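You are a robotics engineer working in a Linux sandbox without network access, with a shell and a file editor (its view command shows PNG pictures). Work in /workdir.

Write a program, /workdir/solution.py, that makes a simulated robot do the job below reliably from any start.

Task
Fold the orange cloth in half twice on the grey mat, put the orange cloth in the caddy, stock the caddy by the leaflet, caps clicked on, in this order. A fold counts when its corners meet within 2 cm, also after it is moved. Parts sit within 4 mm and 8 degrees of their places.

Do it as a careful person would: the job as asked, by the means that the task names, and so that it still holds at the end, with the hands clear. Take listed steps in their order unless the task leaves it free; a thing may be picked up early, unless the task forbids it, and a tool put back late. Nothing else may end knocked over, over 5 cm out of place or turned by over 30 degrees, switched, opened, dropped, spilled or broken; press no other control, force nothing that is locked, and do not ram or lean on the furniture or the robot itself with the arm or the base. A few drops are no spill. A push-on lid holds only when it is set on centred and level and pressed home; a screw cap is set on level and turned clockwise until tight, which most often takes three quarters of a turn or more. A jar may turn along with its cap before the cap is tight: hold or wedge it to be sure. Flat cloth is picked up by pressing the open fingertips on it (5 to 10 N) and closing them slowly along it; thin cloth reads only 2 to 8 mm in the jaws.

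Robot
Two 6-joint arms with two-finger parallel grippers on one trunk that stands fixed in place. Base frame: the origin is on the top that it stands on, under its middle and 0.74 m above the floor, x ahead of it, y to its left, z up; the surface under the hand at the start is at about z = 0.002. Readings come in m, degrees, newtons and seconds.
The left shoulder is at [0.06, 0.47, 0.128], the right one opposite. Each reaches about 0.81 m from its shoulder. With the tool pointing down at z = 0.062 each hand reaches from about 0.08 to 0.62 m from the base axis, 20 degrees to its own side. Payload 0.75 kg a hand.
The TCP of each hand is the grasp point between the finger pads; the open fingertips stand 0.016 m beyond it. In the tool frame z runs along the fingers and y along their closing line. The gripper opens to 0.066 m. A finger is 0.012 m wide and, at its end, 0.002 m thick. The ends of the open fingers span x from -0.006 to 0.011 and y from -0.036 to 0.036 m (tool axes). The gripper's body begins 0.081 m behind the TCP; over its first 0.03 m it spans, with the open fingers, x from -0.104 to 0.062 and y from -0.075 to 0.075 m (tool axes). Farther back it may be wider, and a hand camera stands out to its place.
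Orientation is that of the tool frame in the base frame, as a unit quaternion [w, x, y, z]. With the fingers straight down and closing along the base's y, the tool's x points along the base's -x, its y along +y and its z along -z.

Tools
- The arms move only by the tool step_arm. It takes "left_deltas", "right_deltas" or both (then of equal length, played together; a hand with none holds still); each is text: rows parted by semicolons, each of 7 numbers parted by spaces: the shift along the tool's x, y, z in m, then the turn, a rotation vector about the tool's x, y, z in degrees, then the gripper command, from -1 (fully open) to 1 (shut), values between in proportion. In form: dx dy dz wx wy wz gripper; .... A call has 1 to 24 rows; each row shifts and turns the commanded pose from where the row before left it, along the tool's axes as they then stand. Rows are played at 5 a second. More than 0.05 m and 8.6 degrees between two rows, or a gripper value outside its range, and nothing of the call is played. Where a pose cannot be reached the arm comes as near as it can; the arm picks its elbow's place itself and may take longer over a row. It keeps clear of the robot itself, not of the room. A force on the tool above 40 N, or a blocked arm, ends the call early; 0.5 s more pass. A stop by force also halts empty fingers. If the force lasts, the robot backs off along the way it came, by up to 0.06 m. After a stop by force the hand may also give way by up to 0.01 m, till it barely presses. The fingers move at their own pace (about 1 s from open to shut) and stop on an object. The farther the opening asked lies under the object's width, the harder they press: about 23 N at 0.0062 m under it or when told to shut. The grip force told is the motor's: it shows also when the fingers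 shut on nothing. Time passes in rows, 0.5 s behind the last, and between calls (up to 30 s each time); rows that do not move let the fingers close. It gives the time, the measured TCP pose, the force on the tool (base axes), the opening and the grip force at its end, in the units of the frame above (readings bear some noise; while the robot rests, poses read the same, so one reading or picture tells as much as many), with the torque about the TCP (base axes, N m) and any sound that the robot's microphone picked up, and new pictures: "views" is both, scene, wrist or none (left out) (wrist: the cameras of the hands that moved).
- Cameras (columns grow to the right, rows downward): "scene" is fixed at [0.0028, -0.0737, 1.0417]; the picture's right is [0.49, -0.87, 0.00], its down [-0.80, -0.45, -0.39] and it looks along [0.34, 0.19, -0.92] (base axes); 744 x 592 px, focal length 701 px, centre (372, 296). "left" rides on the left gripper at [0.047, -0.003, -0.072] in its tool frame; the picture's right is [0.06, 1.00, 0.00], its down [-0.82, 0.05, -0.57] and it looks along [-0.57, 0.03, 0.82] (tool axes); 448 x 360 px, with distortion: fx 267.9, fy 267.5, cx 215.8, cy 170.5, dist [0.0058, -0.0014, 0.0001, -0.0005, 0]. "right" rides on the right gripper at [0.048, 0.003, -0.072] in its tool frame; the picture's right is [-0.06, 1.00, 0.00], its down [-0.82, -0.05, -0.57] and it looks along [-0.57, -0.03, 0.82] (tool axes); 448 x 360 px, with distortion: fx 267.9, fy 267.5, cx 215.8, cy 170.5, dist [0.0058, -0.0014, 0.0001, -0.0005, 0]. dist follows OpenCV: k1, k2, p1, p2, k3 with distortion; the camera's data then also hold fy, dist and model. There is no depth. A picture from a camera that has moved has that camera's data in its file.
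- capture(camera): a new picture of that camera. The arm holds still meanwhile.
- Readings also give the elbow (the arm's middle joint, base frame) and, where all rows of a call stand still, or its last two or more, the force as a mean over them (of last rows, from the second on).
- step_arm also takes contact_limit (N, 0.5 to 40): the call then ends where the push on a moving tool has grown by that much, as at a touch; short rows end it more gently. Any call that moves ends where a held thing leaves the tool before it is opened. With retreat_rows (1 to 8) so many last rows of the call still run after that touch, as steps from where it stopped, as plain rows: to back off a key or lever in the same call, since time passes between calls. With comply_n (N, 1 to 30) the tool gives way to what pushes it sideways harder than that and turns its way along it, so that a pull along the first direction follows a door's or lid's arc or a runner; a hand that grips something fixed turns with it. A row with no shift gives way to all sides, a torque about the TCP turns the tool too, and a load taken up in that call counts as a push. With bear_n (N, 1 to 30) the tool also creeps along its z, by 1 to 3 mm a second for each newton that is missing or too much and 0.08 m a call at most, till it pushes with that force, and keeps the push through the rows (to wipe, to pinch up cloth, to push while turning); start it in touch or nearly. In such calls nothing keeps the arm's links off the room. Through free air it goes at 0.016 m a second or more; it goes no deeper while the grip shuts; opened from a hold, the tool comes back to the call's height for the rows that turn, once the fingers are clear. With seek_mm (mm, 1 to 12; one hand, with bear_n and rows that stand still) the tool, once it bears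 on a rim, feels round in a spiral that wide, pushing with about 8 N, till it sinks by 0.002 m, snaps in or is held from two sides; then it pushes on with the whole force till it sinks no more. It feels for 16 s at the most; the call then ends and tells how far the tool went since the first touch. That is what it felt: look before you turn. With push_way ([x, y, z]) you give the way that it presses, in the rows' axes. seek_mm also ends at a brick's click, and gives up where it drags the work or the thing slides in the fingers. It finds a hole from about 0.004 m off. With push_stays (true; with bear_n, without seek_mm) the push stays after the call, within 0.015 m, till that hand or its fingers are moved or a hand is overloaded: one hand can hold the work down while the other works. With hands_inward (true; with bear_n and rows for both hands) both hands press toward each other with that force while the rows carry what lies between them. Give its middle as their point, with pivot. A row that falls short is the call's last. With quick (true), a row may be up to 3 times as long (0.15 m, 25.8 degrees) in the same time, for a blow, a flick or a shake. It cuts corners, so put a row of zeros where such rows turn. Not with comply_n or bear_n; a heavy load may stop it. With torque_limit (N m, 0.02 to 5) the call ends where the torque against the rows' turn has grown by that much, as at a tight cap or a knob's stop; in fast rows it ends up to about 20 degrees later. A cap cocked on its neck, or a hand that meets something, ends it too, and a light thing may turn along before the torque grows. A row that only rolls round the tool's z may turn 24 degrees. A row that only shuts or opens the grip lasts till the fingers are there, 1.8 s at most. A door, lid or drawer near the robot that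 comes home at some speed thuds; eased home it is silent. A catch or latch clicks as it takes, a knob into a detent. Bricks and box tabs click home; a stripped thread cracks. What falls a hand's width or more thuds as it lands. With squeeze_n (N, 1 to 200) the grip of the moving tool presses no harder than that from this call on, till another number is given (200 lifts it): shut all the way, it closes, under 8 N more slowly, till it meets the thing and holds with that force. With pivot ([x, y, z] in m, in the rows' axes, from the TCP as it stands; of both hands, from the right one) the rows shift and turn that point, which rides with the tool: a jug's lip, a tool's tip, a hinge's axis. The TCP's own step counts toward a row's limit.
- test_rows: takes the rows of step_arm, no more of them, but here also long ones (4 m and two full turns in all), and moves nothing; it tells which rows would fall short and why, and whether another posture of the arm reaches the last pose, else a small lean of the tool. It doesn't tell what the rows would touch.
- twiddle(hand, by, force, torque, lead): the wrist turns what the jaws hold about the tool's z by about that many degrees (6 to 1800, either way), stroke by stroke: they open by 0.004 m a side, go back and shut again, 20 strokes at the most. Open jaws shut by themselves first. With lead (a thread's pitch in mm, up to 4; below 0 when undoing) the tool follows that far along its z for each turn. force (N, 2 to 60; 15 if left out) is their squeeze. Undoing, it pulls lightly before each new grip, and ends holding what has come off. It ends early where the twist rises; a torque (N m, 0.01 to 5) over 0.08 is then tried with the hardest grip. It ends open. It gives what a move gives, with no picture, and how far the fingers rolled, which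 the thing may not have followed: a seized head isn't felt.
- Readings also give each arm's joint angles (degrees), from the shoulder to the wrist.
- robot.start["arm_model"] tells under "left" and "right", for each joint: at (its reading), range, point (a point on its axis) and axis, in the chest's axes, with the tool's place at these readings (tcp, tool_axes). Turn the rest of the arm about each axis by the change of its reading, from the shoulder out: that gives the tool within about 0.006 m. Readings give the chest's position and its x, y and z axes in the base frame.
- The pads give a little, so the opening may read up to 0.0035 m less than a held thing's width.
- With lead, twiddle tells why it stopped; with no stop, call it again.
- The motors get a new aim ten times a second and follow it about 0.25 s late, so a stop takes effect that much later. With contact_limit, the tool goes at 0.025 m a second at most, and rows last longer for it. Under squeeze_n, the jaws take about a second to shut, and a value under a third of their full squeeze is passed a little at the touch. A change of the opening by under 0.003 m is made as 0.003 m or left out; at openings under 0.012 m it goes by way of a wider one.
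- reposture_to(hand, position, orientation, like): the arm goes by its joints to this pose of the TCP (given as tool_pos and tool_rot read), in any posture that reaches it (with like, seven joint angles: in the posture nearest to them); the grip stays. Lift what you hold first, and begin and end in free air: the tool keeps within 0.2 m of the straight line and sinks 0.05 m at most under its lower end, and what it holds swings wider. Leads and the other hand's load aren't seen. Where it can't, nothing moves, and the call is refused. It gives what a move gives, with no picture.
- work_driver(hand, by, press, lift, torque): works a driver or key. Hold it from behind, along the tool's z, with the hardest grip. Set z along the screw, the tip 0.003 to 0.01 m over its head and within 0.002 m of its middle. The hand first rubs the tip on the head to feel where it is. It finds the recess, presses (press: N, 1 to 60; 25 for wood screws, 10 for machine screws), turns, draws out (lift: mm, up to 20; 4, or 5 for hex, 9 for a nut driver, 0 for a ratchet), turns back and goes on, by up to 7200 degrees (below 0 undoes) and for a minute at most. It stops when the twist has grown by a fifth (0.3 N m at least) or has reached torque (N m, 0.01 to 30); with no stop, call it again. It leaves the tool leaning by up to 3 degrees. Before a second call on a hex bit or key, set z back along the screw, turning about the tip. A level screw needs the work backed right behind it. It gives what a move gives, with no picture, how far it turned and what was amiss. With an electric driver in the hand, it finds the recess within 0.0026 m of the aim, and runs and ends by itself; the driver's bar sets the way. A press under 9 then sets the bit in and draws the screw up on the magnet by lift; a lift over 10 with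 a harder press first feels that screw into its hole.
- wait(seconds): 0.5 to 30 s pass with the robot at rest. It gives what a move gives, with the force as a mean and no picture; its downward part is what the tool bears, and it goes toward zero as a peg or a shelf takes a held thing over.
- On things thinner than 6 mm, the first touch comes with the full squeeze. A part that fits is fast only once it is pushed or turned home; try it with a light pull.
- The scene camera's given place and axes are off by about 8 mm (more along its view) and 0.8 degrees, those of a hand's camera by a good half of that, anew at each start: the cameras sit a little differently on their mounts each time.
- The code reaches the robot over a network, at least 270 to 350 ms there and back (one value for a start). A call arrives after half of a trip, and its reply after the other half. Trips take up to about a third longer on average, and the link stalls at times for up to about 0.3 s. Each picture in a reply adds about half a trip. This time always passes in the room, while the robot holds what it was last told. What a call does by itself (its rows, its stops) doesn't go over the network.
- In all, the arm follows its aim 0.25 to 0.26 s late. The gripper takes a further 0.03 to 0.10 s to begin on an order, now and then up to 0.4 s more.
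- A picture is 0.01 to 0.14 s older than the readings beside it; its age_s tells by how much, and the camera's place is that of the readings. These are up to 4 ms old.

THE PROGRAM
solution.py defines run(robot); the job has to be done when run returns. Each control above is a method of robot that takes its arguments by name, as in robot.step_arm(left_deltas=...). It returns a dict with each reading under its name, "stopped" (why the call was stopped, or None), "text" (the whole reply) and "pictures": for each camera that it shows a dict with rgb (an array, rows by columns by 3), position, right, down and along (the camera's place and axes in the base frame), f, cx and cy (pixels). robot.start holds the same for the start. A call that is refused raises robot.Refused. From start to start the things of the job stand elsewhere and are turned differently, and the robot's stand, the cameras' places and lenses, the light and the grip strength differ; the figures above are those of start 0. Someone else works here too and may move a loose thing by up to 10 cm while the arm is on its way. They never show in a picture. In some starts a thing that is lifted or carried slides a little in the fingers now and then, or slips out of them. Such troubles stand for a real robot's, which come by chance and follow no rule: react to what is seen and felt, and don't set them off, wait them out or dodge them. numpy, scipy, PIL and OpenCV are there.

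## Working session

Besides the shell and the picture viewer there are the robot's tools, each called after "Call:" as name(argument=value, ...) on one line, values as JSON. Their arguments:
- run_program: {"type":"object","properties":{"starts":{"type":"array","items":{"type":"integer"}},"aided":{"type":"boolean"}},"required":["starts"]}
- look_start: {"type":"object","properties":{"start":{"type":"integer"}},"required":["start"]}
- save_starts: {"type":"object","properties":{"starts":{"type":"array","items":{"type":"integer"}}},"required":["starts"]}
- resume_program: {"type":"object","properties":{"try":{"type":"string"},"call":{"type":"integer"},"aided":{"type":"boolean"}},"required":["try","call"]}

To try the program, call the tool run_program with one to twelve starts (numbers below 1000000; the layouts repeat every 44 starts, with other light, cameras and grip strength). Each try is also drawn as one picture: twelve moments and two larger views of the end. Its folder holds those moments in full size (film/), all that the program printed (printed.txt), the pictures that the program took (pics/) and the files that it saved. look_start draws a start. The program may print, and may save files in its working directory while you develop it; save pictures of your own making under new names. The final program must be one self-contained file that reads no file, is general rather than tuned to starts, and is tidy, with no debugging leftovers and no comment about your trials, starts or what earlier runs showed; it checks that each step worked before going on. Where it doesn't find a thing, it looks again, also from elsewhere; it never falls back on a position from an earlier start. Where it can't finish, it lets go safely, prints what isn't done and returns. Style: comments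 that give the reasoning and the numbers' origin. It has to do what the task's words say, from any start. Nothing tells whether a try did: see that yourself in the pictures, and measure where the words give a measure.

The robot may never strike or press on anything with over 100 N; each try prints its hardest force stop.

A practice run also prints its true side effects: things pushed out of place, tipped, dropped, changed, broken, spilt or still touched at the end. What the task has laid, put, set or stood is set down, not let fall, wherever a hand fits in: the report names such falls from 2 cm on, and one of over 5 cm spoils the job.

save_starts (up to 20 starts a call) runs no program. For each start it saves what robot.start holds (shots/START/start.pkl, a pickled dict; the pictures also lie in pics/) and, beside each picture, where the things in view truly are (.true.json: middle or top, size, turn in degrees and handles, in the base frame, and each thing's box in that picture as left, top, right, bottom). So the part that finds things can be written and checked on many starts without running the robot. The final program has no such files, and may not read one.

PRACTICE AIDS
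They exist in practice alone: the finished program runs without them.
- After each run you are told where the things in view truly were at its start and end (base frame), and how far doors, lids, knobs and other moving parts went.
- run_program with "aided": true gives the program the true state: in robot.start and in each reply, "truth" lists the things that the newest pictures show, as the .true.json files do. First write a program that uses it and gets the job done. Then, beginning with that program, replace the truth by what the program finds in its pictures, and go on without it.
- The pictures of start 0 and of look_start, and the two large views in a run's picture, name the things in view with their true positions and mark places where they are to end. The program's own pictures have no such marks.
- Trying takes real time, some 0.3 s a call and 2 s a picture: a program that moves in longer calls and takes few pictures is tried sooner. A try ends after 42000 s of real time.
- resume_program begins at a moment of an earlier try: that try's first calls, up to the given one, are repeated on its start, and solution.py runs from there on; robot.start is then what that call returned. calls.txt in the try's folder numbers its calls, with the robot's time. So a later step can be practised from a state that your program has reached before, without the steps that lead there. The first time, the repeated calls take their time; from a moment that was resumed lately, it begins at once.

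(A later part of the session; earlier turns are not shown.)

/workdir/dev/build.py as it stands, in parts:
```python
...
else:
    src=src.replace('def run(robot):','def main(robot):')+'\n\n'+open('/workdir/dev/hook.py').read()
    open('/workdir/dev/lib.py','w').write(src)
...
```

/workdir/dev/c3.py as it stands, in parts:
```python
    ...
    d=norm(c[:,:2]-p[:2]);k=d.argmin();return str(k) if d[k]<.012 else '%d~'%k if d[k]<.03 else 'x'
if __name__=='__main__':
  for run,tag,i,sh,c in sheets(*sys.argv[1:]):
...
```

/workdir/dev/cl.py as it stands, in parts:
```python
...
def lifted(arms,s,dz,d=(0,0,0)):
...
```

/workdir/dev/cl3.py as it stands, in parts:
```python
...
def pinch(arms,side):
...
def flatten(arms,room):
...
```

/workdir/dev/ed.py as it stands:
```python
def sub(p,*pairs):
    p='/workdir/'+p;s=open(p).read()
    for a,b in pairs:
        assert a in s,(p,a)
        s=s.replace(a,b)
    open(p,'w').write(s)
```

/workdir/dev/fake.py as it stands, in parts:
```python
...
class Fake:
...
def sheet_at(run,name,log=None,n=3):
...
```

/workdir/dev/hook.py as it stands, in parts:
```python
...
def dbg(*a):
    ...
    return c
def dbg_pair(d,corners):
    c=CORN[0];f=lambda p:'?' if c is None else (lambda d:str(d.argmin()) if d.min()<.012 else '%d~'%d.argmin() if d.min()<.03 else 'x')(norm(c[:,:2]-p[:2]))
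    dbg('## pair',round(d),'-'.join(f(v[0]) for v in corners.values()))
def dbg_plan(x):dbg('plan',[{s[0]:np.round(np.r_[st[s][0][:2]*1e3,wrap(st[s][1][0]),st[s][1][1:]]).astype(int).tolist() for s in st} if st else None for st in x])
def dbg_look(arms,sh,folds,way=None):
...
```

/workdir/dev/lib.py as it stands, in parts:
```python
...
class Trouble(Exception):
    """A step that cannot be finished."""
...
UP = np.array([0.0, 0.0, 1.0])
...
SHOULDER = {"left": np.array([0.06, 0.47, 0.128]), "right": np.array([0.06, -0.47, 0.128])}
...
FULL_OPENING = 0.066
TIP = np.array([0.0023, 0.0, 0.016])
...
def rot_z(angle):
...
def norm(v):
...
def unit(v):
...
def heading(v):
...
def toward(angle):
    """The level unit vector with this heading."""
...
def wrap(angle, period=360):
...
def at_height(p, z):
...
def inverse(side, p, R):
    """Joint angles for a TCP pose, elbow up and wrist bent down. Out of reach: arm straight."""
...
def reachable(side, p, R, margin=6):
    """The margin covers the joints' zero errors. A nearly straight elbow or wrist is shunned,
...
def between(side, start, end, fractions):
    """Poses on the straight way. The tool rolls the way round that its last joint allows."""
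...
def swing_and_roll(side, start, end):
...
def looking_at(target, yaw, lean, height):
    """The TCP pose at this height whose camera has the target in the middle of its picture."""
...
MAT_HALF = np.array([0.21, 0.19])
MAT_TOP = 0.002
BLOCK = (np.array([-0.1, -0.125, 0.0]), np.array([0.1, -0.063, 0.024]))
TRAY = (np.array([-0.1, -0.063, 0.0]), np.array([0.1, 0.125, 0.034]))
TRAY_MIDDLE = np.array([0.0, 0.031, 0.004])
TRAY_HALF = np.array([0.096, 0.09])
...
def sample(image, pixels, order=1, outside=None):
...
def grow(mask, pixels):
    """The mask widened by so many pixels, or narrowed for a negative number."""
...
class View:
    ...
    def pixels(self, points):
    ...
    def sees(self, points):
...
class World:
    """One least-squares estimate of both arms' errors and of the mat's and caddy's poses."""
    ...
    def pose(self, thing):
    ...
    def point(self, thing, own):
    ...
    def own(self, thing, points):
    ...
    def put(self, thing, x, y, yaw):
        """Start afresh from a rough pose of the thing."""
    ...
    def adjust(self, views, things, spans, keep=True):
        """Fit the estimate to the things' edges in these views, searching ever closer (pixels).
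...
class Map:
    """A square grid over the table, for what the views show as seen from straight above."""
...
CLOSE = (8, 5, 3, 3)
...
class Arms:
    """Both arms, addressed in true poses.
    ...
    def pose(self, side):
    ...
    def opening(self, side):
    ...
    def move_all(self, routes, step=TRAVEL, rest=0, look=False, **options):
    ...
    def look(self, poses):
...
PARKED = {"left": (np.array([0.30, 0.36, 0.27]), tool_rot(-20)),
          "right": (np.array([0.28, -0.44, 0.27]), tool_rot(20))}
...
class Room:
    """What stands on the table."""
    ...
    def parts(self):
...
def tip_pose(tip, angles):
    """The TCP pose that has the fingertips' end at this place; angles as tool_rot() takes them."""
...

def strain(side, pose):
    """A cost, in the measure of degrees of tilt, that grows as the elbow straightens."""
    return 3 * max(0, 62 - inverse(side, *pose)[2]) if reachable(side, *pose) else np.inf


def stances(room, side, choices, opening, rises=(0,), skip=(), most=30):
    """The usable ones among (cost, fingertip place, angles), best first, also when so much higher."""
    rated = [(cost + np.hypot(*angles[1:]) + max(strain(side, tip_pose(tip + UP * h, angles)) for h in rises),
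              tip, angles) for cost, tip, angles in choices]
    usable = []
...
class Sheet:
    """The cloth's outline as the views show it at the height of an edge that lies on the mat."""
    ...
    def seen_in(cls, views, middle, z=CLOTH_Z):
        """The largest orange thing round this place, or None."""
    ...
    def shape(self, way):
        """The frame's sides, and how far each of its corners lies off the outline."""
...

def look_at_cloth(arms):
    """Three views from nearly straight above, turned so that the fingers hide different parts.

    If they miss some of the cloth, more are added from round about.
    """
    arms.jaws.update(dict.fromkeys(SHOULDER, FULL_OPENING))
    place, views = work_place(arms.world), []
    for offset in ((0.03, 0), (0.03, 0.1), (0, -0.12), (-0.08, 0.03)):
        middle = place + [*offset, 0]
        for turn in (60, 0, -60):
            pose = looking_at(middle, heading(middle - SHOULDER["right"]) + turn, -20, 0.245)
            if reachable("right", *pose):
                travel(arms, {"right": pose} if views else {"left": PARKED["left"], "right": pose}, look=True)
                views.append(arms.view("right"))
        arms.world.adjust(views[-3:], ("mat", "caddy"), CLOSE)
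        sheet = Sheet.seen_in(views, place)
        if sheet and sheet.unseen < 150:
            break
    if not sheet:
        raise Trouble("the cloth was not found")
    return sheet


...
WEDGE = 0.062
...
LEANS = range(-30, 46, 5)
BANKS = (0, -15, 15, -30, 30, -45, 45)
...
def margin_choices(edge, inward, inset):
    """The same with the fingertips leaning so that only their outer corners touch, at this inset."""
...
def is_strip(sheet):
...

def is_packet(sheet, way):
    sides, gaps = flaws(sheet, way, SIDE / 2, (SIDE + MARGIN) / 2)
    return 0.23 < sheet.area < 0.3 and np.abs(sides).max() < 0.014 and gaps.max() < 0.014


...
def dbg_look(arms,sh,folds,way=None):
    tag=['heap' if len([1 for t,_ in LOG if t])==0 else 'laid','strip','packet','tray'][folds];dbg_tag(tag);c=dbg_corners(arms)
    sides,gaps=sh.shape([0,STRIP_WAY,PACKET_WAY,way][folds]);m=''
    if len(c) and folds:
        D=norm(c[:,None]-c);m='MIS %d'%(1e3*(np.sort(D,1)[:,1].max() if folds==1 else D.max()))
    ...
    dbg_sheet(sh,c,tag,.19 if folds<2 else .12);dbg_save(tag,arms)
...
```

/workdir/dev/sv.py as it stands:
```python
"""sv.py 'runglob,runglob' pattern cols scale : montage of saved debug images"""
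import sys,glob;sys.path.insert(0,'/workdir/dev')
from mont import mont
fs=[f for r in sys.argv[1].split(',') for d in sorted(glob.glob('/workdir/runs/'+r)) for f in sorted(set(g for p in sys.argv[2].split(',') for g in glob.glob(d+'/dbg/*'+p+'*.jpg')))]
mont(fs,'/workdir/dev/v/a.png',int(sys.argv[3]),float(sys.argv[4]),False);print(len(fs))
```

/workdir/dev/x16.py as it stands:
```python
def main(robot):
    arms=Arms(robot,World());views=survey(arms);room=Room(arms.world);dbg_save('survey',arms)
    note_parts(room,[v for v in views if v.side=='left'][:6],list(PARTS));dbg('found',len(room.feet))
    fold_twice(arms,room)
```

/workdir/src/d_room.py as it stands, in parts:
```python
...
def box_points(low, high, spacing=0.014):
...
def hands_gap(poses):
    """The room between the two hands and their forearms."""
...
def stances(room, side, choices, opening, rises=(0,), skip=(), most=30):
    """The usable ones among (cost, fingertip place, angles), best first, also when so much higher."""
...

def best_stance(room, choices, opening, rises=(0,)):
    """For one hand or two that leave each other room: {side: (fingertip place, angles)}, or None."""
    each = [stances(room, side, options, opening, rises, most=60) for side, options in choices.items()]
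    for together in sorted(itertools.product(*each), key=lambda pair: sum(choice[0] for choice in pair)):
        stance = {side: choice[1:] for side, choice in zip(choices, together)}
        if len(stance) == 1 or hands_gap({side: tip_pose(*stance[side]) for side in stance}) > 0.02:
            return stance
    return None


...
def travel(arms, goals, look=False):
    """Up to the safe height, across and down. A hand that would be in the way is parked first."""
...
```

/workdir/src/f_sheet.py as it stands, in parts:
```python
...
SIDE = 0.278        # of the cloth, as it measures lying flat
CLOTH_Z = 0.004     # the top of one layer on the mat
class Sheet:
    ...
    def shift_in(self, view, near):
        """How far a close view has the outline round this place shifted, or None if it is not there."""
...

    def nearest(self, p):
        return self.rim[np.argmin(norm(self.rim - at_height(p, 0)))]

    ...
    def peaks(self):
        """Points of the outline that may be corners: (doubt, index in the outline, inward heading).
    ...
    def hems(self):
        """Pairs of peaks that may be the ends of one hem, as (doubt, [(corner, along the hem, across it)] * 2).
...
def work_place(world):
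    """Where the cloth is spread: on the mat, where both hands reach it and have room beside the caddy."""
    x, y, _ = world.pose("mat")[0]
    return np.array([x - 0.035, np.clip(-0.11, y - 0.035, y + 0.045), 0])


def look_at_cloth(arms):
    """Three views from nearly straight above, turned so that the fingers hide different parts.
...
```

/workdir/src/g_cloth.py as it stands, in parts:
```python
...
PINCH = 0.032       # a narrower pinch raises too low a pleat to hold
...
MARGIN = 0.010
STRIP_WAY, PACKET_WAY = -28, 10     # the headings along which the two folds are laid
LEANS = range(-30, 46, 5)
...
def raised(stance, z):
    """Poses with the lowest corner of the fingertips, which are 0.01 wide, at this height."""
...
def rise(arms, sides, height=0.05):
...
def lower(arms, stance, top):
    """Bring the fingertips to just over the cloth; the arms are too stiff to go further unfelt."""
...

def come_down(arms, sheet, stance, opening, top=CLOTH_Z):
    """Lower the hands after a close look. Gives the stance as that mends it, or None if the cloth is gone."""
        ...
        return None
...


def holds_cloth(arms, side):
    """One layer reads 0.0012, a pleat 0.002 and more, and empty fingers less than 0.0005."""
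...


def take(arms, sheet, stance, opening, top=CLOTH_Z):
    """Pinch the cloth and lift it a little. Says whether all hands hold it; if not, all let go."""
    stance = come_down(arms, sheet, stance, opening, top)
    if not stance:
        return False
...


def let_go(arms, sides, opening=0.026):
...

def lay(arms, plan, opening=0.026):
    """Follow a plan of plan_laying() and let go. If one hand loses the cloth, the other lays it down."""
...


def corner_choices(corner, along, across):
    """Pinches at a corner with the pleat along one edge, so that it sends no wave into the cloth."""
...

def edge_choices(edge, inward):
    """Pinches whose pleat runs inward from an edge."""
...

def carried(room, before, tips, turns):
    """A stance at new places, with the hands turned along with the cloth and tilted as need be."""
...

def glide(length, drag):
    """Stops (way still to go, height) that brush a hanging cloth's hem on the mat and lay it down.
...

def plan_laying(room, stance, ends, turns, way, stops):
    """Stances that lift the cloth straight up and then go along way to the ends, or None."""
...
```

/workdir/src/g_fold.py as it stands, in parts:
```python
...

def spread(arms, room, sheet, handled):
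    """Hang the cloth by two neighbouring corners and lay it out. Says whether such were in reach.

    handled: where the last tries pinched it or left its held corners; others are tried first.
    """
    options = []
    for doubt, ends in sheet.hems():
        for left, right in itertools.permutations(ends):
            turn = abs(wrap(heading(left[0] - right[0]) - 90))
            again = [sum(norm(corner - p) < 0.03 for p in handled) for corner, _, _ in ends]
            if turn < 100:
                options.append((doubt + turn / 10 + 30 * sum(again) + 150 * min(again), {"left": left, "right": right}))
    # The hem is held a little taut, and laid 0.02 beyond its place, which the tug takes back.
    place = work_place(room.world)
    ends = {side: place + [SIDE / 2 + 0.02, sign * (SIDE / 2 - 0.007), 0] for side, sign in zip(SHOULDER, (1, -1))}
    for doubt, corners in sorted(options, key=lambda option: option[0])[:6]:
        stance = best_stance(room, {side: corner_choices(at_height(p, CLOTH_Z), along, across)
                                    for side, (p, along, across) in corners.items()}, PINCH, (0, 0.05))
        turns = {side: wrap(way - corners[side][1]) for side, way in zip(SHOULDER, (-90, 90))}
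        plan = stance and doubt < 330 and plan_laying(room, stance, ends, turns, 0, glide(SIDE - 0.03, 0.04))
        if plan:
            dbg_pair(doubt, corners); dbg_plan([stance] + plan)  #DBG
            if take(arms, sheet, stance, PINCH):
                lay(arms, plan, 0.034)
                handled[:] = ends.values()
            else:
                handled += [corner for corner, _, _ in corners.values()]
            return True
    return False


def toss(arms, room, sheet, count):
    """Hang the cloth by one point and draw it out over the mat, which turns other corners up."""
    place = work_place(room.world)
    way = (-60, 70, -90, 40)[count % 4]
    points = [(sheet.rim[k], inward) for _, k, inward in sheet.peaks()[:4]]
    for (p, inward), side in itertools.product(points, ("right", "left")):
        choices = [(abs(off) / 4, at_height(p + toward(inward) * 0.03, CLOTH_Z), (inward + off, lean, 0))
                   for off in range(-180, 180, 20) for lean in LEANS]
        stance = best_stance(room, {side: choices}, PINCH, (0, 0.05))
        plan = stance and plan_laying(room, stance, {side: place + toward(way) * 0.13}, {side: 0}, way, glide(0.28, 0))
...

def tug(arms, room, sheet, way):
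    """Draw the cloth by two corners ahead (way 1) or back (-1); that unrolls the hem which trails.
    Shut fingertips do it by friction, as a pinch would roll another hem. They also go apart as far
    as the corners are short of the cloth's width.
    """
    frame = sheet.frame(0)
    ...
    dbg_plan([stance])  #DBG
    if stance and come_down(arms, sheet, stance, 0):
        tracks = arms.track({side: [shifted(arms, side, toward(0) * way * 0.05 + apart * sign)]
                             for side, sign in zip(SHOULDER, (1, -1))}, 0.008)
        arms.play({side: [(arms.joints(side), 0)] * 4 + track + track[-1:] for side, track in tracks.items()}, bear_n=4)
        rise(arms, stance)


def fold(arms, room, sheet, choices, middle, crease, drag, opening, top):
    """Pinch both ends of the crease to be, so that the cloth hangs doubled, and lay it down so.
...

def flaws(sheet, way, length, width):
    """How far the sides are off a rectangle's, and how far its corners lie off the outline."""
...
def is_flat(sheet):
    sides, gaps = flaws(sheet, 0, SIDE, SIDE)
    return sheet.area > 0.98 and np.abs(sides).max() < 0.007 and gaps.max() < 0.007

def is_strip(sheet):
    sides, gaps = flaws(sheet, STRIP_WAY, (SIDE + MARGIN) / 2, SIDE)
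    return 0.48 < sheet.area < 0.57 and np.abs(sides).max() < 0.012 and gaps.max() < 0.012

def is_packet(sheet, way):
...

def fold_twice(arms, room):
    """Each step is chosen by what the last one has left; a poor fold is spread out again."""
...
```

```bash
cd /workdir; grep -hv '^ *[0-9]' runs/029_start5/dbg.txt runs/030_start5/dbg.txt | grep "^scene\|^pinch\|^sheet\|^plan\|Error" | cut -c1-200; python3 dev/sv.py '029_start5,030_start5' S_ 7 0.4
```

```text
sheet packet 0.285 [154, 142, 155, 143] [3, 8, 4, 10] MIS 28 unseen 0
plan [{'r': [452, -163, -29, 0, 0]}]
scene down MIS 28 [[288, -74, 3], [310, -63, 18], [301, -84, 4], [308, -61, 3]] 0.026 
pinch 0.0028
scene z5 MIS 27 [[296, -85, 3], [318, -74, 15], [305, -89, 3], [315, -68, 3]] 0.074 
scene z10 MIS 28 [[301, -96, 4], [316, -79, 9], [310, -96, 3], [318, -73, 3]] 0.123 
scene z20 MIS 40 [[315, -93, 58], [308, -67, 79], [328, -86, 50], [320, -73, 60]] 0.231 
scene low MIS 25 [[312, -72, 3], [333, -61, 11], [330, -73, 4], [334, -65, 4]] 0.048 
sheet packet 0.239 [122, 133, 144, 151] [6, 8, 12, 7] MIS 25 unseen 0
sheet packet 0.284 [155, 142, 155, 142] [3, 8, 4, 10] MIS 28 unseen 0
plan [{'r': [447, -107, -166, 0, 0]}]
scene down MIS 30 [[288, -74, 3], [312, -63, 18], [301, -84, 4], [308, -61, 3]] 0.023 
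pinch 0.0025
scene z5 MIS 35 [[309, -64, 3], [343, -57, 8], [320, -76, 3], [333, -56, 3]] 0.06 
scene z10 MIS 46 [[319, -63, 3], [363, -60, 18], [333, -75, 3], [352, -60, 3]] 0.112 
scene z16 MIS 54 [[345, -81, 23], [374, -72, 68], [362, -97, 28], [379, -98, 35]] 0.171 
scene low MIS 55 [[320, -60, 6], [357, -66, 3], [334, -108, 3], [352, -105, 3]] 0.033 
sheet packet 0.232 [148, 122, 152, 115] [13, 5, 11, 11] MIS 57 unseen 0
14
```

View /workdir/dev/v/a.png

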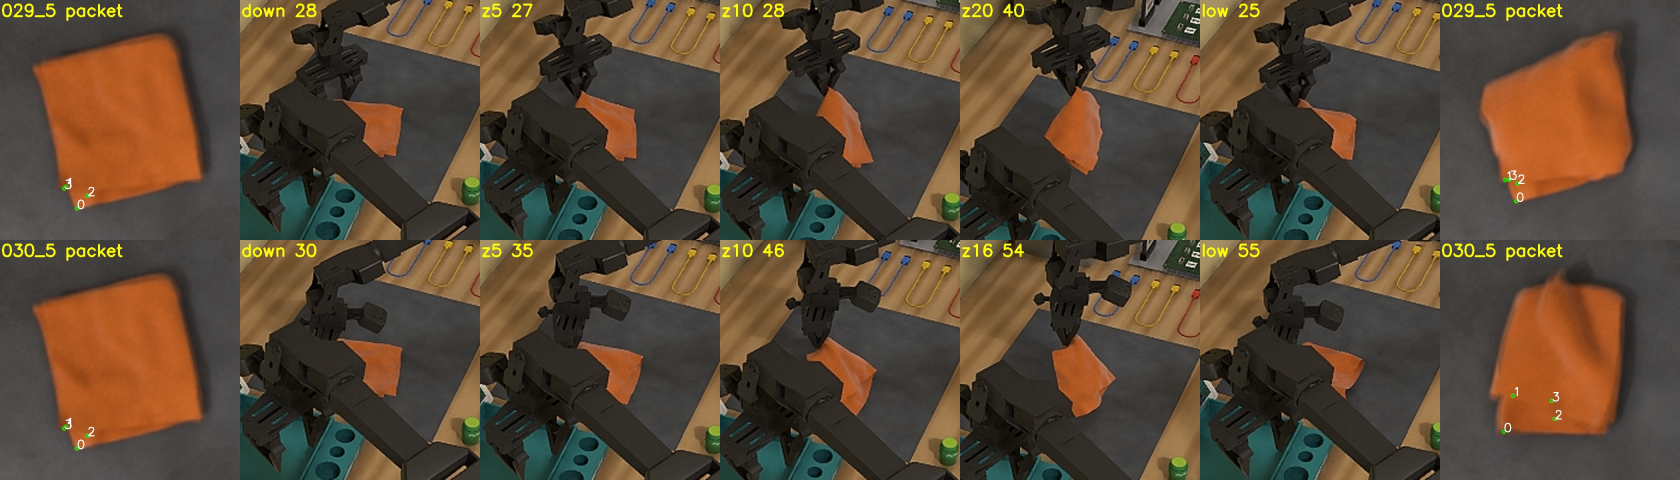

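```bash
cd /workdir; python3 - <<'E'
import sys;sys.path.insert(0,'dev')
from ed import sub
sub('src/d_room.py',
('''def strain(side, pose):
    """A cost, in the measure of degrees of tilt, that grows as the elbow straightens."""
    return 3 * max(0, 62 - inverse(side, *pose)[2]) if reachable(side, *pose) else np.inf
''','''def strain(side, pose):
    """A cost, in the measure of degrees of tilt, that grows as the elbow straightens."""
    return 3 * max(0, 62 - inverse(side, *pose)[2]) if reachable(side, *pose) else np.inf


def can_turn(side, start, end, turn):
    """Whether the hand gets from pose to pose by about this turn, and not by the long way round."""
    return abs(swing_and_roll(side, start, end)[1] + turn) < 150 and abs(inverse(side, *end)[5]) < 160
'''))
E
cat > dev/g2.py <<'E'
import sys;sys.path.insert(0,'/workdir/dev')
from lib import *
import lib
def world(my,cad):
    w=World();w.put('mat',.375,my,-90);w.put('caddy',*cad);return w
def best(side,tip,choices=None,yaw=None):
    """least tilt+strain for a free or constrained hand"""
    if choices is None:choices=[(0,tip,(y,l,b)) for y in(yaw,yaw+180) for l in LEANS for b in BANKS]
    return min((c+np.hypot(*a[1:])+max(strain(side,tip_pose(t+UP*h,a)) for h in((0,) if yaw is not None else(0,.05))),a[1:]) for c,t,a in choices)
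def f(x):return '%3.0f'%min(x[0],999)
def ev(C,X,K,W,d1=.05,d2=.05):
    """fold 1 crease middle C, lay heading X; closed corner K, lay heading W"""
    C=np.r_[C,0];K=np.r_[K,0];o=[]
    n=toward(X+90);n*=np.sign(n[1] if abs(n[1])>.5 else -n[0])
    for back,z in((.139+d1,.16),(0,.014)):o+=[best(s,at_height(C-toward(X)*back+n*g*.132,z),yaw=heading(n)) for s,g in(('left',1),('right',-1))]
    O=C-toward(X)*.145;cl='left' if toward(X)@[-.5,.87,0]>0 else 'right';op='right' if cl=='left' else 'left'
    p={cl:best(cl,0,margin_choices(at_height(C,.005),X+180,.005)),op:best(op,0,margin_choices(at_height(O,.005),X,.004))};o+=[p['left'],p['right']]
    m=toward(W+90);m*=np.sign(m@toward(X))    # toward the closed end
    T={cl:K,op:K-m*.135}
    for back,z in((.139+d2,.16),(0,.014)):o+=[best(s,at_height(T[s]-toward(W)*back,z),yaw=heading(m)) for s in('left','right')]
    way=heading(m+toward(W));o+=[best('left',0,[(abs(off),at_height(K-toward(way)*.024,.002),(way+fl+off,l,0)) for fl in(0,180) for off in(0,-10,10) for l in LEANS])]
    P=np.array([C+n*.139,C-n*.139,O+n*.139,O-n*.139]);Q=np.array([K,K-m*.145,K-toward(W)*.139,K-m*.145-toward(W)*.139])
    print(C[:2],X,K[:2],W,'| hang1',f(o[0]),f(o[1]),'end1',f(o[2]),f(o[3]),'pick2',f(o[4]),f(o[5]),'hang2',f(o[6]),f(o[7]),'end2',f(o[8]),f(o[9]),'wedge',f(o[10]),'| strip',P.min(0)[:2].round(2),P.max(0)[:2].round(2),'pk',Q.min(0)[:2].round(2),Q.max(0)[:2].round(2))
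if __name__=='__main__':
    np.set_printoptions(precision=3)
    ev((.395,-.195),-28,(.43,-.04),62);ev((.395,-.18),-28,(.38,-.04),75);ev((.395,-.18),-28,(.35,-.02),90);ev((.38,-.18),-20,(.35,-.02),90)
    for X,C in((45,(.39,-.1)),(45,(.375,-.085)),(60,(.37,-.06)),(60,(.35,-.06)),(75,(.34,-.03)),(75,(.34,-.06)),(90,(.33,-.02))):
        ev(C,X,(.38,-.02),0)
    for W,K in((-15,(.38,-.02)),(-30,(.40,-.04)),(20,(.36,-.02)),(180,(.25,-.03)),(160,(.27,-.02)),(150,(.3,-.01))):ev((.35,-.06),60,K,W)
    for X,C in((180,(.25,-.125)),(165,(.26,-.11)),(152,(.27,-.11))):ev(C,X,(.26,-.02),X-90)
E
python3 dev/build.py lib; python3 dev/g2.py
```

```text
[ 0.395 -0.195] -28 [ 0.43 -0.04] 62 | hang1  13   0 end1  45   0 pick2  43  10 hang2  39   0 end2   0  15 wedge  99 | strip [ 0.2  -0.32] [ 0.46 -0.  ] pk [ 0.24 -0.16] [0.43 0.03]
[ 0.395 -0.18 ] -28 [ 0.38 -0.04] 75 | hang1   6   0 end1  36   0 pick2  35  10 hang2  47   0 end2   0   0 wedge 999 | strip [ 0.2 -0.3] [0.46 0.01] pk [ 0.2  -0.17] [ 0.38 -0.  ]
[ 0.395 -0.18 ] -28 [ 0.35 -0.02] 90 | hang1   6   0 end1  36   0 pick2  35  10 hang2  80   0 end2   0   0 wedge  40 | strip [ 0.2 -0.3] [0.46 0.01] pk [ 0.2  -0.16] [ 0.35 -0.02]
[ 0.38 -0.18] -20 [ 0.35 -0.02] 90 | hang1   5   0 end1  30   0 pick2  59  10 hang2  80   0 end2   0   0 wedge  40 | strip [ 0.2  -0.31] [0.43 0.  ] pk [ 0.2  -0.16] [ 0.35 -0.02]
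[ 0.39 -0.1 ] 45 [ 0.38 -0.02] 0 | hang1  34   0 end1   0   0 pick2 999  10 hang2   5   0 end2  15   0 wedge  61 | strip [ 0.19 -0.3 ] [ 0.49 -0.  ] pk [ 0.24 -0.16] [ 0.38 -0.02]
[ 0.375 -0.085] 45 [ 0.38 -0.02] 0 | hang1  29   0 end1   0   0 pick2 999  10 hang2   5   0 end2  15   0 wedge  61 | strip [ 0.17 -0.29] [0.47 0.01] pk [ 0.24 -0.16] [ 0.38 -0.02]
[ 0.37 -0.06] 60 [ 0.38 -0.02] 0 | hang1  39   0 end1   0   6 pick2  66  10 hang2   5   0 end2  15   0 wedge  61 | strip [ 0.18 -0.26] [0.49 0.01] pk [ 0.24 -0.16] [ 0.38 -0.02]
[ 0.35 -0.06] 60 [ 0.38 -0.02] 0 | hang1  36   0 end1   0   0 pick2  46  10 hang2   5   0 end2  15   0 wedge  61 | strip [ 0.16 -0.26] [0.47 0.01] pk [ 0.24 -0.16] [ 0.38 -0.02]
[ 0.34 -0.03] 75 [ 0.38 -0.02] 0 | hang1  45   0 end1   0  15 pick2  20  10 hang2   5   0 end2  15   0 wedge  61 | strip [ 0.17 -0.21] [0.47 0.01] pk [ 0.24 -0.16] [ 0.38 -0.02]
[ 0.34 -0.06] 75 [ 0.38 -0.02] 0 | hang1  55   0 end1   0  10 pick2  30  10 hang2   5   0 end2  15   0 wedge  61 | strip [ 0.17 -0.24] [ 0.47 -0.02] pk [ 0.24 -0.16] [ 0.38 -0.02]
[ 0.33 -0.02] 90 [ 0.38 -0.02] 0 | hang1  76   0 end1   0  18 pick2  15  10 hang2   5   0 end2  15   0 wedge  61 | strip [ 0.19 -0.16] [ 0.47 -0.02] pk [ 0.24 -0.16] [ 0.38 -0.02]
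[ 0.35 -0.06] 60 [ 0.38 -0.02] -15 | hang1  36   0 end1   0   0 pick2  46  10 hang2   0   0 end2  16   0 wedge 100 | strip [ 0.16 -0.26] [0.47 0.01] pk [ 0.21 -0.16] [0.38 0.02]
[ 0.35 -0.06] 60 [ 0.4  -0.04] -30 | hang1  36   0 end1   0   0 pick2  46  10 hang2   0   0 end2  21   0 wedge  73 | strip [ 0.16 -0.26] [0.47 0.01] pk [ 0.21 -0.17] [0.4  0.03]
[ 0.35 -0.06] 60 [ 0.36 -0.02] 20 | hang1  36   0 end1   0   0 pick2  46  10 hang2  24   0 end2  10   0 wedge  30 | strip [ 0.16 -0.26] [0.47 0.01] pk [ 0.23 -0.2 ] [ 0.41 -0.02]
[ 0.35 -0.06] 60 [ 0.25 -0.03] 180 | hang1  36   0 end1   0   0 pick2  46  10 hang2  36   0 end2   0   0 wedge  10 | strip [ 0.16 -0.26] [0.47 0.01] pk [ 0.25 -0.18] [ 0.39 -0.03]
[ 0.35 -0.06] 60 [ 0.27 -0.02] 160 | hang1  36   0 end1   0   0 pick2  46  10 hang2  49   0 end2   0   0 wedge  10 | strip [ 0.16 -0.26] [0.47 0.01] pk [ 0.22 -0.2 ] [ 0.4  -0.02]
[ 0.35 -0.06] 60 [ 0.3  -0.01] 150 | hang1  36   0 end1   0   0 pick2  46  10 hang2  76   0 end2   0   0 wedge  10 | strip [ 0.16 -0.26] [0.47 0.01] pk [ 0.23 -0.21] [ 0.42 -0.01]
[ 0.25  -0.125] 180 [ 0.26 -0.02] 90 | hang1  29   0 end1   0   0 pick2 999  10 hang2  96   0 end2   0  10 wedge   8 | strip [ 0.25 -0.26] [0.4  0.01] pk [ 0.26 -0.16] [ 0.4  -0.02]
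[ 0.26 -0.11] 165 [ 0.26 -0.02] 75 | hang1  45   0 end1   0   0 pick2  50  10 hang2  55   0 end2   0   0 wedge  10 | strip [ 0.22 -0.28] [0.44 0.02] pk [ 0.22 -0.19] [ 0.4  -0.02]
[ 0.27 -0.11] 152 [ 0.26 -0.02] 62 | hang1  83   0 end1   0   0 pick2  35  10 hang2  47   0 end2   0   0 wedge  10 | strip [ 0.2 -0.3] [0.46 0.01] pk [ 0.19 -0.21] [ 0.39 -0.02]
```

```bash
cd /workdir; python3 - <<'E'
import sys;sys.path.insert(0,'dev')
from ed import sub
sub('src/d_room.py',
('''def can_turn(side, start, end, turn):
    """Whether the hand gets from pose to pose by about this turn, and not by the long way round."""
    return abs(swing_and_roll(side, start, end)[1] + turn) < 150 and abs(inverse(side, *end)[5]) < 160
''','''def wrist_roll(side, place):
    return inverse(side, *tip_pose(*place))[5]
'''),
('''def best_stance(room, choices, opening, rises=(0,)):
    """For one hand or two that leave each other room: {side: (fingertip place, angles)}, or None."""
    each = [stances(room, side, options, opening, rises, most=60) for side, options in choices.items()]
    for together in sorted(itertools.product(*each), key=lambda pair: sum(choice[0] for choice in pair)):
        stance = {side: choice[1:] for side, choice in zip(choices, together)}
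        if len(stance) == 1 or hands_gap({side: tip_pose(*stance[side]) for side in stance}) > 0.02:
            return stance
    return None
''','''def good_stances(room, choices, opening, rises=(0,)):
    """For one hand or two that leave each other room: {side: (fingertip place, angles)}, best first.

    There is one for each way round that the wrists can be rolled.
    """
    each = [[(cost, place, wrist_roll(side, place) > 0)
             for cost, *place in stances(room, side, options, opening, rises, most=60)]
            for side, options in choices.items()]
    given = set()
    for together in sorted(itertools.product(*each), key=lambda pair: sum(choice[0] for choice in pair)):
        _, places, rolls = zip(*together)
        poses = {side: tip_pose(*place) for side, place in zip(choices, places)}
        if rolls not in given and (len(poses) == 1 or hands_gap(poses) > 0.02):
            given.add(rolls)
            yield dict(zip(choices, places))


def best_stance(room, choices, opening, rises=(0,)):
    return next(good_stances(room, choices, opening, rises), None)
'''))
sub('src/f_sheet.py',
('''    def nearest(self, p):''','''    def still_in(self, view, near):
        """Whether a close view has cloth and mat where they were. Raised cloth seems to reach further."""
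        points = self.grid.points(CLOTH_Z)[::3, ::3]
        close = (norm(points - near) < 0.06) & view.sees(points)
        orange = sample(view.orange(), view.pixels(points), 0, False) > 0
        inside, outside = (close & mask[::3, ::3] for mask in (grow(self.mask, -7), ~grow(self.mask, 25)))
        dbg("still", orange[inside].mean().round(2), orange[outside].mean().round(2))  #DBG
        return orange[inside].sum() >= 0.9 * inside.sum() and orange[outside].sum() <= 0.2 * outside.sum()

    def nearest(self, p):'''),
('''    """Where the cloth is spread: on the mat, where both hands reach it and have room beside the caddy."""
    x, y, _ = world.pose("mat")[0]
    return np.array([x - 0.035, np.clip(-0.11, y - 0.035, y + 0.045), 0])
''','''    """Where the cloth is spread: as far left as the mat, the caddy and the right hand's reach allow."""
    x, y, _ = world.pose("mat")[0]
    caddy = world.point("caddy", box_points(BLOCK[0], TRAY[1], 1))[:, 1].min()
    return np.array([x - 0.035, min(0.03, y + MAT_HALF[0] - 0.004, caddy - 0.02) - SIDE / 2 - 0.016, 0])
'''))
s=open('src/g_cloth.py').read()
a=s.index('def come_down(');b=s.index('def holds_cloth(')
s=s[:a]+'''def come_down(arms, sheet, stance, opening, top=CLOTH_Z, at_hems=()):
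    """Lower the hands after a close look. Gives the stance as that mends it, or None if the cloth is gone.

    Only hands at a flat hem are mended: the camera looks aslant, and so misplaces what is raised.
    """
    arms.jaws.update(dict.fromkeys(stance, opening))
    travel(arms, raised(stance, top + 0.05), look=True)
    mended = {}
    for side, (tip, angles) in stance.items():
        view = arms.view(side)
        shift = sheet.shift_in(view, tip) if side in at_hems else 0
        if shift is None or not sheet.still_in(view, tip):
            dbg("## GONE")  #DBG
            return None
        mended[side] = tip + shift, angles
    lower(arms, mended, top)
    return mended


'''+s[b:]
s=s.replace('def take(arms, sheet, stance, opening, top=CLOTH_Z):','def take(arms, sheet, stance, opening, top=CLOTH_Z, at_hems=()):').replace('stance = come_down(arms, sheet, stance, opening, top)\n','stance = come_down(arms, sheet, stance, opening, top, at_hems)\n')
a=s.index('def lay(');b=s.index('def corner_choices(')
s=s[:a]+'''def swung(before, after):
    """Routes from stance to stance. Two hands go round their middle, which keeps the cloth taut."""
    steps = np.linspace(0, 1, 7)
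    routes = {side: between(side, tip_pose(*before[side]), tip_pose(*after[side]), steps) for side in after}
    if len(routes) == 2:
        tips = [np.array([p + R @ TIP for p, R in routes[side]]) for side in SHOULDER]
        lines = tips[0] - tips[1]
        slack = (np.linspace(norm(lines[0]), norm(lines[-1]), len(steps)) - norm(lines))[:, None] * unit(lines)
        for side, sign in zip(SHOULDER, (1, -1)):
            routes[side] = [(p + sign * gap / 2, R) for (p, R), gap in zip(routes[side], slack)]
    return {side: route[1:] for side, route in routes.items()}


def lay(arms, plan, opening=0.026):
    """Follow a plan of plan_laying() and let go. If one hand loses the cloth, the other lays it down."""
    paces = [(0.015, 2), (0.015, 4)] + [(0.012, 0)] * (len(plan) - 4) + [(0.006, 1)]   # the rests calm its swing
    for k, (step, rest) in enumerate(paces, 1):
        routes = swung(plan[1], plan[2]) if k == 2 else {side: [tip_pose(*place)] for side, place in plan[k].items()}
        if not (arms.move_all(routes, step=step, rest=rest, tied=True)
                or arms.move_all({side: route[-1:] for side, route in routes.items()}, step=step, rest=rest, tied=True)):
            dbg("## STOP", arms.reply["stopped"])  #DBG
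            break
    dbg("laid with", [arms.opening(side) for side in plan[0]], [arms.reply[side + "_contact_force"] for side in plan[0]])  #DBG
    let_go(arms, plan[0], opening)


'''+s[b:]
a=s.index('def carried(');b=s.index('def glide(')
s=s[:a]+'''def carried(room, before, tips, yaws):
    """The next stance: at these places, at about these yaws and tilted as need be.

    No wrist may pass the end of its range: it would roll back the long way and wring the cloth.
    """
    choices = {}
    for side, (_, (yaw, *tilt)) in before.items():
        roll = wrist_roll(side, before[side]) - (yaws[side] - yaw)
        places = [(abs(off) + np.hypot(lean - tilt[0], bank - tilt[1]) / 2, tips[side], (yaws[side] + off, lean, bank))
                  for off in (0, -12, 12, -24, 24) for lean in LEANS for bank in BANKS]
        choices[side] = [choice for choice in places if abs(wrist_roll(side, choice[1:]) - roll) < 130]
    return best_stance(room, choices, 0)


'''+s[b:]
a=s.index('def plan_laying(')
s=s[:a]+'''def plan_laying(room, choices, opening, ends, turns, way, stops):
    """Stances that pinch the cloth, lift it straight up, turn it and go along way to the ends, or None."""
    for stance in good_stances(room, choices, opening, (0, 0.05)):
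        yaws = {side: angles[0] for side, (_, angles) in stance.items()}
        legs = [({side: at_height(tip, stops[0][1]) for side, (tip, _) in stance.items()}, yaws)]
        legs += [({side: at_height(end - toward(way) * back, z) for side, end in ends.items()},
                  {side: yaws[side] + turns[side] for side in stance}) for back, z in stops]
        plan = [stance]
        for tips, turned in legs:
            plan.append(plan[-1] and carried(room, plan[-1], tips, turned))
        dbg_plan(plan)  #DBG
        if plan[-1]:
            return plan
    return None
'''
s=s.replace("STRIP_WAY, PACKET_WAY = -28, 10     # the headings along which the two folds are laid",
"""# The headings along which the two folds are laid. They bring the corner that holds all four layers
# nearest to the left hand, which alone reaches the caddy.
STRIP_WAY, PACKET_WAY = 68, 182""")
open('src/g_cloth.py','w').write(s)

s=open('src/g_fold.py').read()
a=s.index('def spread(');b=s.index('def tug(')
s=s[:a]+'''def spread(arms, room, sheet, handled):
    """Hang the cloth by two neighbouring corners and lay it out, so that it trails as it lay.

    Gives the way that it was laid, 1 for ahead and -1 for back, or 0 if no such corners are in reach.
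    handled: where the last tries pinched it or left its held corners; others are tried first.
    """
    options = []
    for doubt, ends in sheet.hems():
        for (left, right), way in zip(itertools.permutations(ends), (-1, 1)):
            turn = abs(wrap(heading(left[0] - right[0]) - 90))
            again = [sum(norm(corner - p) < 0.03 for p in handled) for corner, _, _ in ends]
            if turn < 100:
                options.append((doubt + turn / 10 + 30 * sum(again) + 150 * min(again), way, {"left": left, "right": right}))
    for doubt, way, corners in sorted((option for option in options if option[0] < 330), key=lambda option: option[0])[:6]:
        # The hem is held a little taut, and laid 0.02 beyond its place, which the tug takes back.
        ends = {side: work_place(room.world) + [way * (SIDE / 2 + 0.02), sign * (SIDE / 2 - 0.007), 0]
                for side, sign in zip(SHOULDER, (1, -1))}
        choices = {side: corner_choices(at_height(p, CLOTH_Z), along, across) for side, (p, along, across) in corners.items()}
        turns = {side: wrap(along - corners[side][1]) for side, along in zip(SHOULDER, (-90, 90))}
        plan = plan_laying(room, choices, PINCH, ends, turns, 90 - 90 * way, glide(SIDE - 0.03, 0.04))
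        if plan:
            dbg_pair(doubt, corners, way)  #DBG
            if take(arms, sheet, plan[0], PINCH):
                lay(arms, plan, 0.034)
                handled[:] = ends.values()
            else:
                handled += [corner for corner, _, _ in corners.values()]
            return way
    return 0


def toss(arms, room, sheet, count):
    """Hang the cloth by one point and draw it out over the mat, which turns other corners up."""
    place = work_place(room.world)
    points = [sheet.rim[k] + toward(inward) * 0.03 for _, k, inward in sheet.peaks()[:4]] + [sheet.middle]
    for way, p, side in itertools.product(np.roll([-60, 70, -90, 40], -count), points, ("right", "left")):
        choices = [(0, at_height(p, CLOTH_Z), (yaw, lean, 0)) for yaw in range(-180, 180, 20) for lean in LEANS]
        plan = plan_laying(room, {side: choices}, PINCH, {side: place + toward(way) * 0.13}, {side: 0}, way, glide(0.28, 0))
        if plan:
            dbg("## toss", side)  #DBG
            if take(arms, sheet, plan[0], PINCH):
                lay(arms, plan, 0.034)
            return
    raise Trouble("the cloth lies out of reach")


'''+s[b:]
a=s.index('def fold(');b=s.index('def flaws(')
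s=s[:a]+'''def fold(arms, room, sheet, choices, middle, way, drag, opening, top, at_hems):
    """Pinch both ends of the crease to be, so that the cloth hangs doubled, and lay it down so.

    The crease ends up through middle, facing that way. Says whether the cloth was lifted.
    """
    line = choices["left"][0][1] - choices["right"][0][1]
    turn = wrap(way + 90 - heading(line), 180)
    ends = {side: middle + sign * rot_z(turn) @ line / 2 for side, sign in zip(SHOULDER, (1, -1))}
    plan = plan_laying(room, choices, opening, ends, dict.fromkeys(SHOULDER, turn), way, glide(SIDE / 2, drag))
    if not (plan and take(arms, sheet, plan[0], opening, top, at_hems)):
        return False
    lay(arms, plan)
    return True


def fold_first(arms, room, sheet):
    """The far half, which ends up below, is made longer by the MARGIN, for the second fold's pinch."""
    frame = sheet.frame(0)
    points = {side: (frame[near] + frame[far]) / 2 - unit(frame[far] - frame[near]) * MARGIN / 2
              for side, near, far in (("left", 1, 0), ("right", 2, 3))}
    choices = {}
    for side, other in itertools.permutations(points):
        inward = heading(points[other] - points[side])
        edge = sheet.edge(points[side] + toward(inward) * 0.05, inward + 180)
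        choices[side] = edge_choices(at_height(edge, CLOTH_Z), inward)
    return fold(arms, room, sheet, choices, work_place(room.world) + [0.02, 0.1, 0], STRIP_WAY, 0.05, PINCH, CLOTH_Z, SHOULDER)


def fold_second(arms, room, sheet):
    """A pinch takes only the layer on top, so the open side is held by the lower layer's margin."""
    frame = sheet.frame(STRIP_WAY)
    open_side, closed_side = (frame[1] + frame[2]) / 2, (frame[0] + frame[3]) / 2
    out = heading(open_side - closed_side)
    choices = {side: margin_choices(at_height(sheet.edge(p - toward(way) * 0.05, way), 0.005), way + 180, inset)
               for side, p, way, inset in (("left", closed_side, out + 180, 0.005), ("right", open_side, out, 0.004))}
    return fold(arms, room, sheet, choices, work_place(room.world) + [-0.1, 0.06, 0], PACKET_WAY, 0.07, PINCH + 0.004, 0.005, ["right"])


'''+s[b:]
s=s.replace("return sheet.area > 0.98 and np.abs(sides).max() < 0.007 and gaps.max() < 0.007","return sheet.area > 0.98 and np.abs(sides - 0.002).max() < 0.007 and gaps.max() < 0.008")
s=s.replace("return 0.48 < sheet.area < 0.57 and np.abs(sides).max() < 0.012 and gaps.max() < 0.012","return 0.48 < sheet.area < 0.57 and np.abs(sides - [0, 0.004, 0, 0.004]).max() < 0.013 and gaps.max() < 0.012")
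a=s.index('def fold_twice(')
s=s[:a]+'''def flatten(arms, room, count):
    """Spread and tug the cloth till it lies flat and square. Gives it as it then lies."""
    way, areas, handled = 0, [], []
    for _ in range(14):
        sheet = look_at_cloth(arms)
        dbg_look(arms, sheet, 0)  #DBG
        if is_flat(sheet):
            return sheet
        # Tugs go to and fro, the first against the way it was laid, as long as two of them gain anything.
        areas.append(sheet.area)
        if way and sheet.area > 0.86 and (len(areas) < 4 or len(areas) < 6 and areas[-1] > areas[-3] + 0.015):
            way = -way
            if tug(arms, room, sheet, way):
                continue
        way, areas = spread(arms, room, sheet, handled), []
        if not way:
            toss(arms, room, sheet, next(count))
    raise Trouble("the cloth could not be spread")


def fold_twice(arms, room):
    """A poor fold is spread out again. Gives the packet."""
    count = itertools.count()
    for _ in range(2):
        sheet = flatten(arms, room, count)
        for step, lies_ready, number in ((fold_first, is_flat, 1), (fold_second, is_strip, 2)):
            for _ in range(3):
                if lies_ready(sheet):
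                    step(arms, room, sheet)
                    sheet = look_at_cloth(arms)
                    dbg_look(arms, sheet, number)  #DBG
        if is_packet(sheet, PACKET_WAY):
            return sheet
        toss(arms, room, sheet, next(count))
    raise Trouble("the cloth is not folded")
'''
s=s.replace('''    if stance and come_down(arms, sheet, stance, 0):
        tracks''','''    if stance and come_down(arms, sheet, stance, 0):
        tracks''').replace('''        rise(arms, stance)

''','''        rise(arms, stance)
    return bool(stance)

''').replace("as the corners are short of the cloth's width.\n","as the corners are short of the cloth's width. Says whether the corners are in reach.\n")
open('src/g_fold.py','w').write(s)
sub('dev/hook.py',("def dbg_pair(d,corners):","def dbg_pair(d,corners,way=0):"),("dbg('## pair',round(d),","dbg('## pair','%d%s'%(d,'b' if way<0 else 'f'),"))
E
cat dev/t7.py
```

```text
import sys;sys.path.insert(0,'/workdir/dev')
from fake import *
import lib
lib.dbg=lambda *a:print(*[str(x)[:150] for x in a]) if a[0] not in('shift','pinch','laid with') else None
Sheet.shift_in=lambda *a:np.zeros(3);Arms.view=lambda *a:None
for run,name,f in(('019_start0','heap',lambda a,r,s:spread(a,r,s,[])),('019_start0','heap',lambda a,r,s:toss(a,r,s,0)),('019_start0','laid',lambda a,r,s:tug(a,r,s,-1)),('019_start0','tug',lambda a,r,s:tug(a,r,s,1)),('019_start0','tug',fold_first),('019_start5','strip',fold_second)):
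    sh,w,r=sheet_at(run,name);a=Arms(Fake(r),w);t=time.time();print(name,is_flat(sh),is_strip(sh),f(a,Room(w),sh),time.time()-t)
```

```bash
cd /workdir; python3 - <<'E'
import sys;sys.path.insert(0,'dev')
from ed import sub
s=open('src/f_sheet.py').read()
a=s.index('def look_at_cloth(')
s=s[:a]+'''def look_at_cloth(arms, caddy_first=False):
    """Three views from nearly straight above, turned so that the fingers hide different parts.

    If they miss some of the cloth, more are added from round about.
    """
    arms.jaws.update(dict.fromkeys(SHOULDER, FULL_OPENING))
    place, tray, views = work_place(arms.world), arms.world.point("caddy", TRAY_MIDDLE), []
    on_mat = [("right", place + [*offset, 0]) for offset in ((0.03, 0), (0.03, 0.1), (0, -0.12), (-0.08, 0.03))]
    at_caddy = [("left", tray + [*offset, 0]) for offset in ((0, 0), (-0.1, -0.08))]
    for side, target in at_caddy + on_mat if caddy_first else on_mat + at_caddy:
        others, fresh = {other: PARKED[other] for other in SHOULDER if other != side}, []
        for turn in (60, 0, -60):
            pose = looking_at(target, heading(target - SHOULDER[side]) + turn, -20, 0.245)
            if reachable(side, *pose):
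                travel(arms, {side: pose, **({} if fresh else others)}, look=True)
                fresh.append(arms.view(side))
        arms.world.adjust(fresh, ("mat", "caddy"), CLOSE)
        views += fresh
        sheet = Sheet.seen_in(views, target)
        if sheet and sheet.unseen < 150:
            break
    if not sheet:
        raise Trouble("the cloth was not found")
    return sheet
'''
open('src/f_sheet.py','w').write(s)
s=open('src/g_fold.py').read()
a=s.index('def fold_twice(')
s=s[:a]+'''def is_stowed(sheet, world):
    """Whether it lies within the tray's walls, still about a quarter of the cloth in size."""
    beyond = np.abs(world.own("caddy", sheet.rim) - TRAY_MIDDLE)[:, :2] - TRAY_HALF
    dbg("beyond", beyond.max(0))  #DBG
    return beyond.max() < 0.01 and 0.19 < sheet.area < 0.31


def stow(arms, room, sheet):
    """Carry the packet by the corner where both creases meet, and lay it along a diagonal of the tray.

    The fingers close on that corner from outside, so no layer is dragged over another, and the
    four free corners all hang straight below it.
    """
    _, free, _, closed = sheet.frame(PACKET_WAY)
    diagonal, inset = heading(closed - free), 0.024
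    length = norm(closed - free) - inset
    choices = [(abs(off), at_height(closed - toward(diagonal) * inset, MAT_TOP), (diagonal + flip + off, lean, 0))
               for flip in (0, 180) for off in (0, -10, 10) for lean in LEANS]
    first = wrap(heading(room.world.pose("caddy")[1][:, 0]) + 45 - diagonal, 90)
    for turn in sorted(first + np.array([-90, 0, 90]), key=abs):
        end = room.world.point("caddy", TRAY_MIDDLE) + toward(diagonal + turn) * (length - 0.09)
        stops = [(length + 0.015, length + 0.07)] + glide(length, 0.015)
        plan = plan_laying(room, {"left": choices}, WEDGE, {"left": end}, {"left": turn}, diagonal + turn, stops)
        if plan:
            travel(arms, {"right": PARKED["right"]})
            if take(arms, sheet, plan[0], WEDGE, MAT_TOP):
                lay(arms, plan, 0.034)
            return


def fold_and_stow(arms, room):
    """Each step starts from what a look finds; after a poor one the cloth is spread out again."""
    count = itertools.count()
    for _ in range(2):
        sheet = flatten(arms, room, count)
        for lies_ready, step in ((is_flat, fold_first), (is_strip, fold_second), (is_packet, stow)):
            for _ in range(3):
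                if lies_ready(sheet):
                    step(arms, room, sheet)
                    sheet = look_at_cloth(arms, step is stow)
                    dbg_look(arms, sheet, [fold_first, fold_second, stow].index(step) + 1)  #DBG
                    if step is stow and is_stowed(sheet, room.world):
                        return
        toss(arms, room, sheet, next(count))
    raise Trouble("the cloth is not folded and in the caddy")
'''
s=s.replace('''def is_packet(sheet, way):
    sides, gaps = flaws(sheet, way,''','''def is_packet(sheet):
    sides, gaps = flaws(sheet, PACKET_WAY,''')
open('src/g_fold.py','w').write(s)
sub('dev/hook.py',("sh.shape([0,STRIP_WAY,PACKET_WAY,way][folds])","sh.shape([0,STRIP_WAY,PACKET_WAY,PACKET_WAY][folds])"))
E
sed -i 's/fold_twice/fold_and_stow/' dev/x16.py
cat > dev/t7.py <<'E'
import sys;sys.path.insert(0,'/workdir/dev')
from fake import *
import lib
lib.dbg=lambda *a:print(*[str(x)[:330] for x in a]) if a[0] not in('shift','pinch','laid with') and not str(a[0])[:1].isspace() and not str(a[0])[:1].isdigit() else None
Sheet.shift_in=lambda *a:np.zeros(3);Sheet.still_in=lambda *a:True;Arms.view=lambda *a:None
def rect(c,way,l,w):
    g=Map(c-.36,c+.36,.001);P=g.points(0)-c;m=(np.abs(P@toward(way))<l/2)&(np.abs(P@toward(way+90))<w/2);return Sheet(g,m,m*1.,m|True)
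for run in sys.argv[1:]:
    sh,w,r=sheet_at(run,'heap');P=work_place(w);print(run,P)
    for name,s,f in(('heap',sh,lambda a,r,s:spread(a,r,s,[])),('flat',rect(P,0,.279,.279),fold_first),('strip',rect(P+[.02,.1,0]-toward(STRIP_WAY)*.072,STRIP_WAY,.144,.279),fold_second),('packet',rect(P+[-.1,.06,0]-toward(PACKET_WAY)*.07,PACKET_WAY,.14,.144),stow)):
        a=Arms(Fake(r),w);t=time.time();print(name,is_flat(s),is_strip(s),is_packet(s),f(a,Room(w),s),'%.1f'%(time.time()-t))
E
python3 dev/build.py lib; python3 dev/t7.py 027_start0 027_start14
```

```text
Traceback (most recent call last):
  File "/workdir/dev/t7.py", line 9, in <module>
    sh,w,r=sheet_at(run,'heap');P=work_place(w);print(run,P)
           ~~~~~~~~^^^^^^^^^^^^
  File "/workdir/dev/fake.py", line 24, in sheet_at
    w,i=state(run,name);log=log or load(run);off=0
        ~~~~~^^^^^^^^^^
  File "/workdir/dev/fake.py", line 22, in state
    f=sorted(glob.glob(rundir(run)+f'/state_{name}_*.pkl'))[0];k,wd,a,e=pickle.load(open(f,'rb'));w=World();vars(w).update(wd);return w,int(f[:-4].split('_')[-1])
      ~~~~~~~~~~~~~~~~~~~~~~~~~~~~~~~~~~~~~~~~~~~~~~~~~~~~~^^^
IndexError: list index out of range
```

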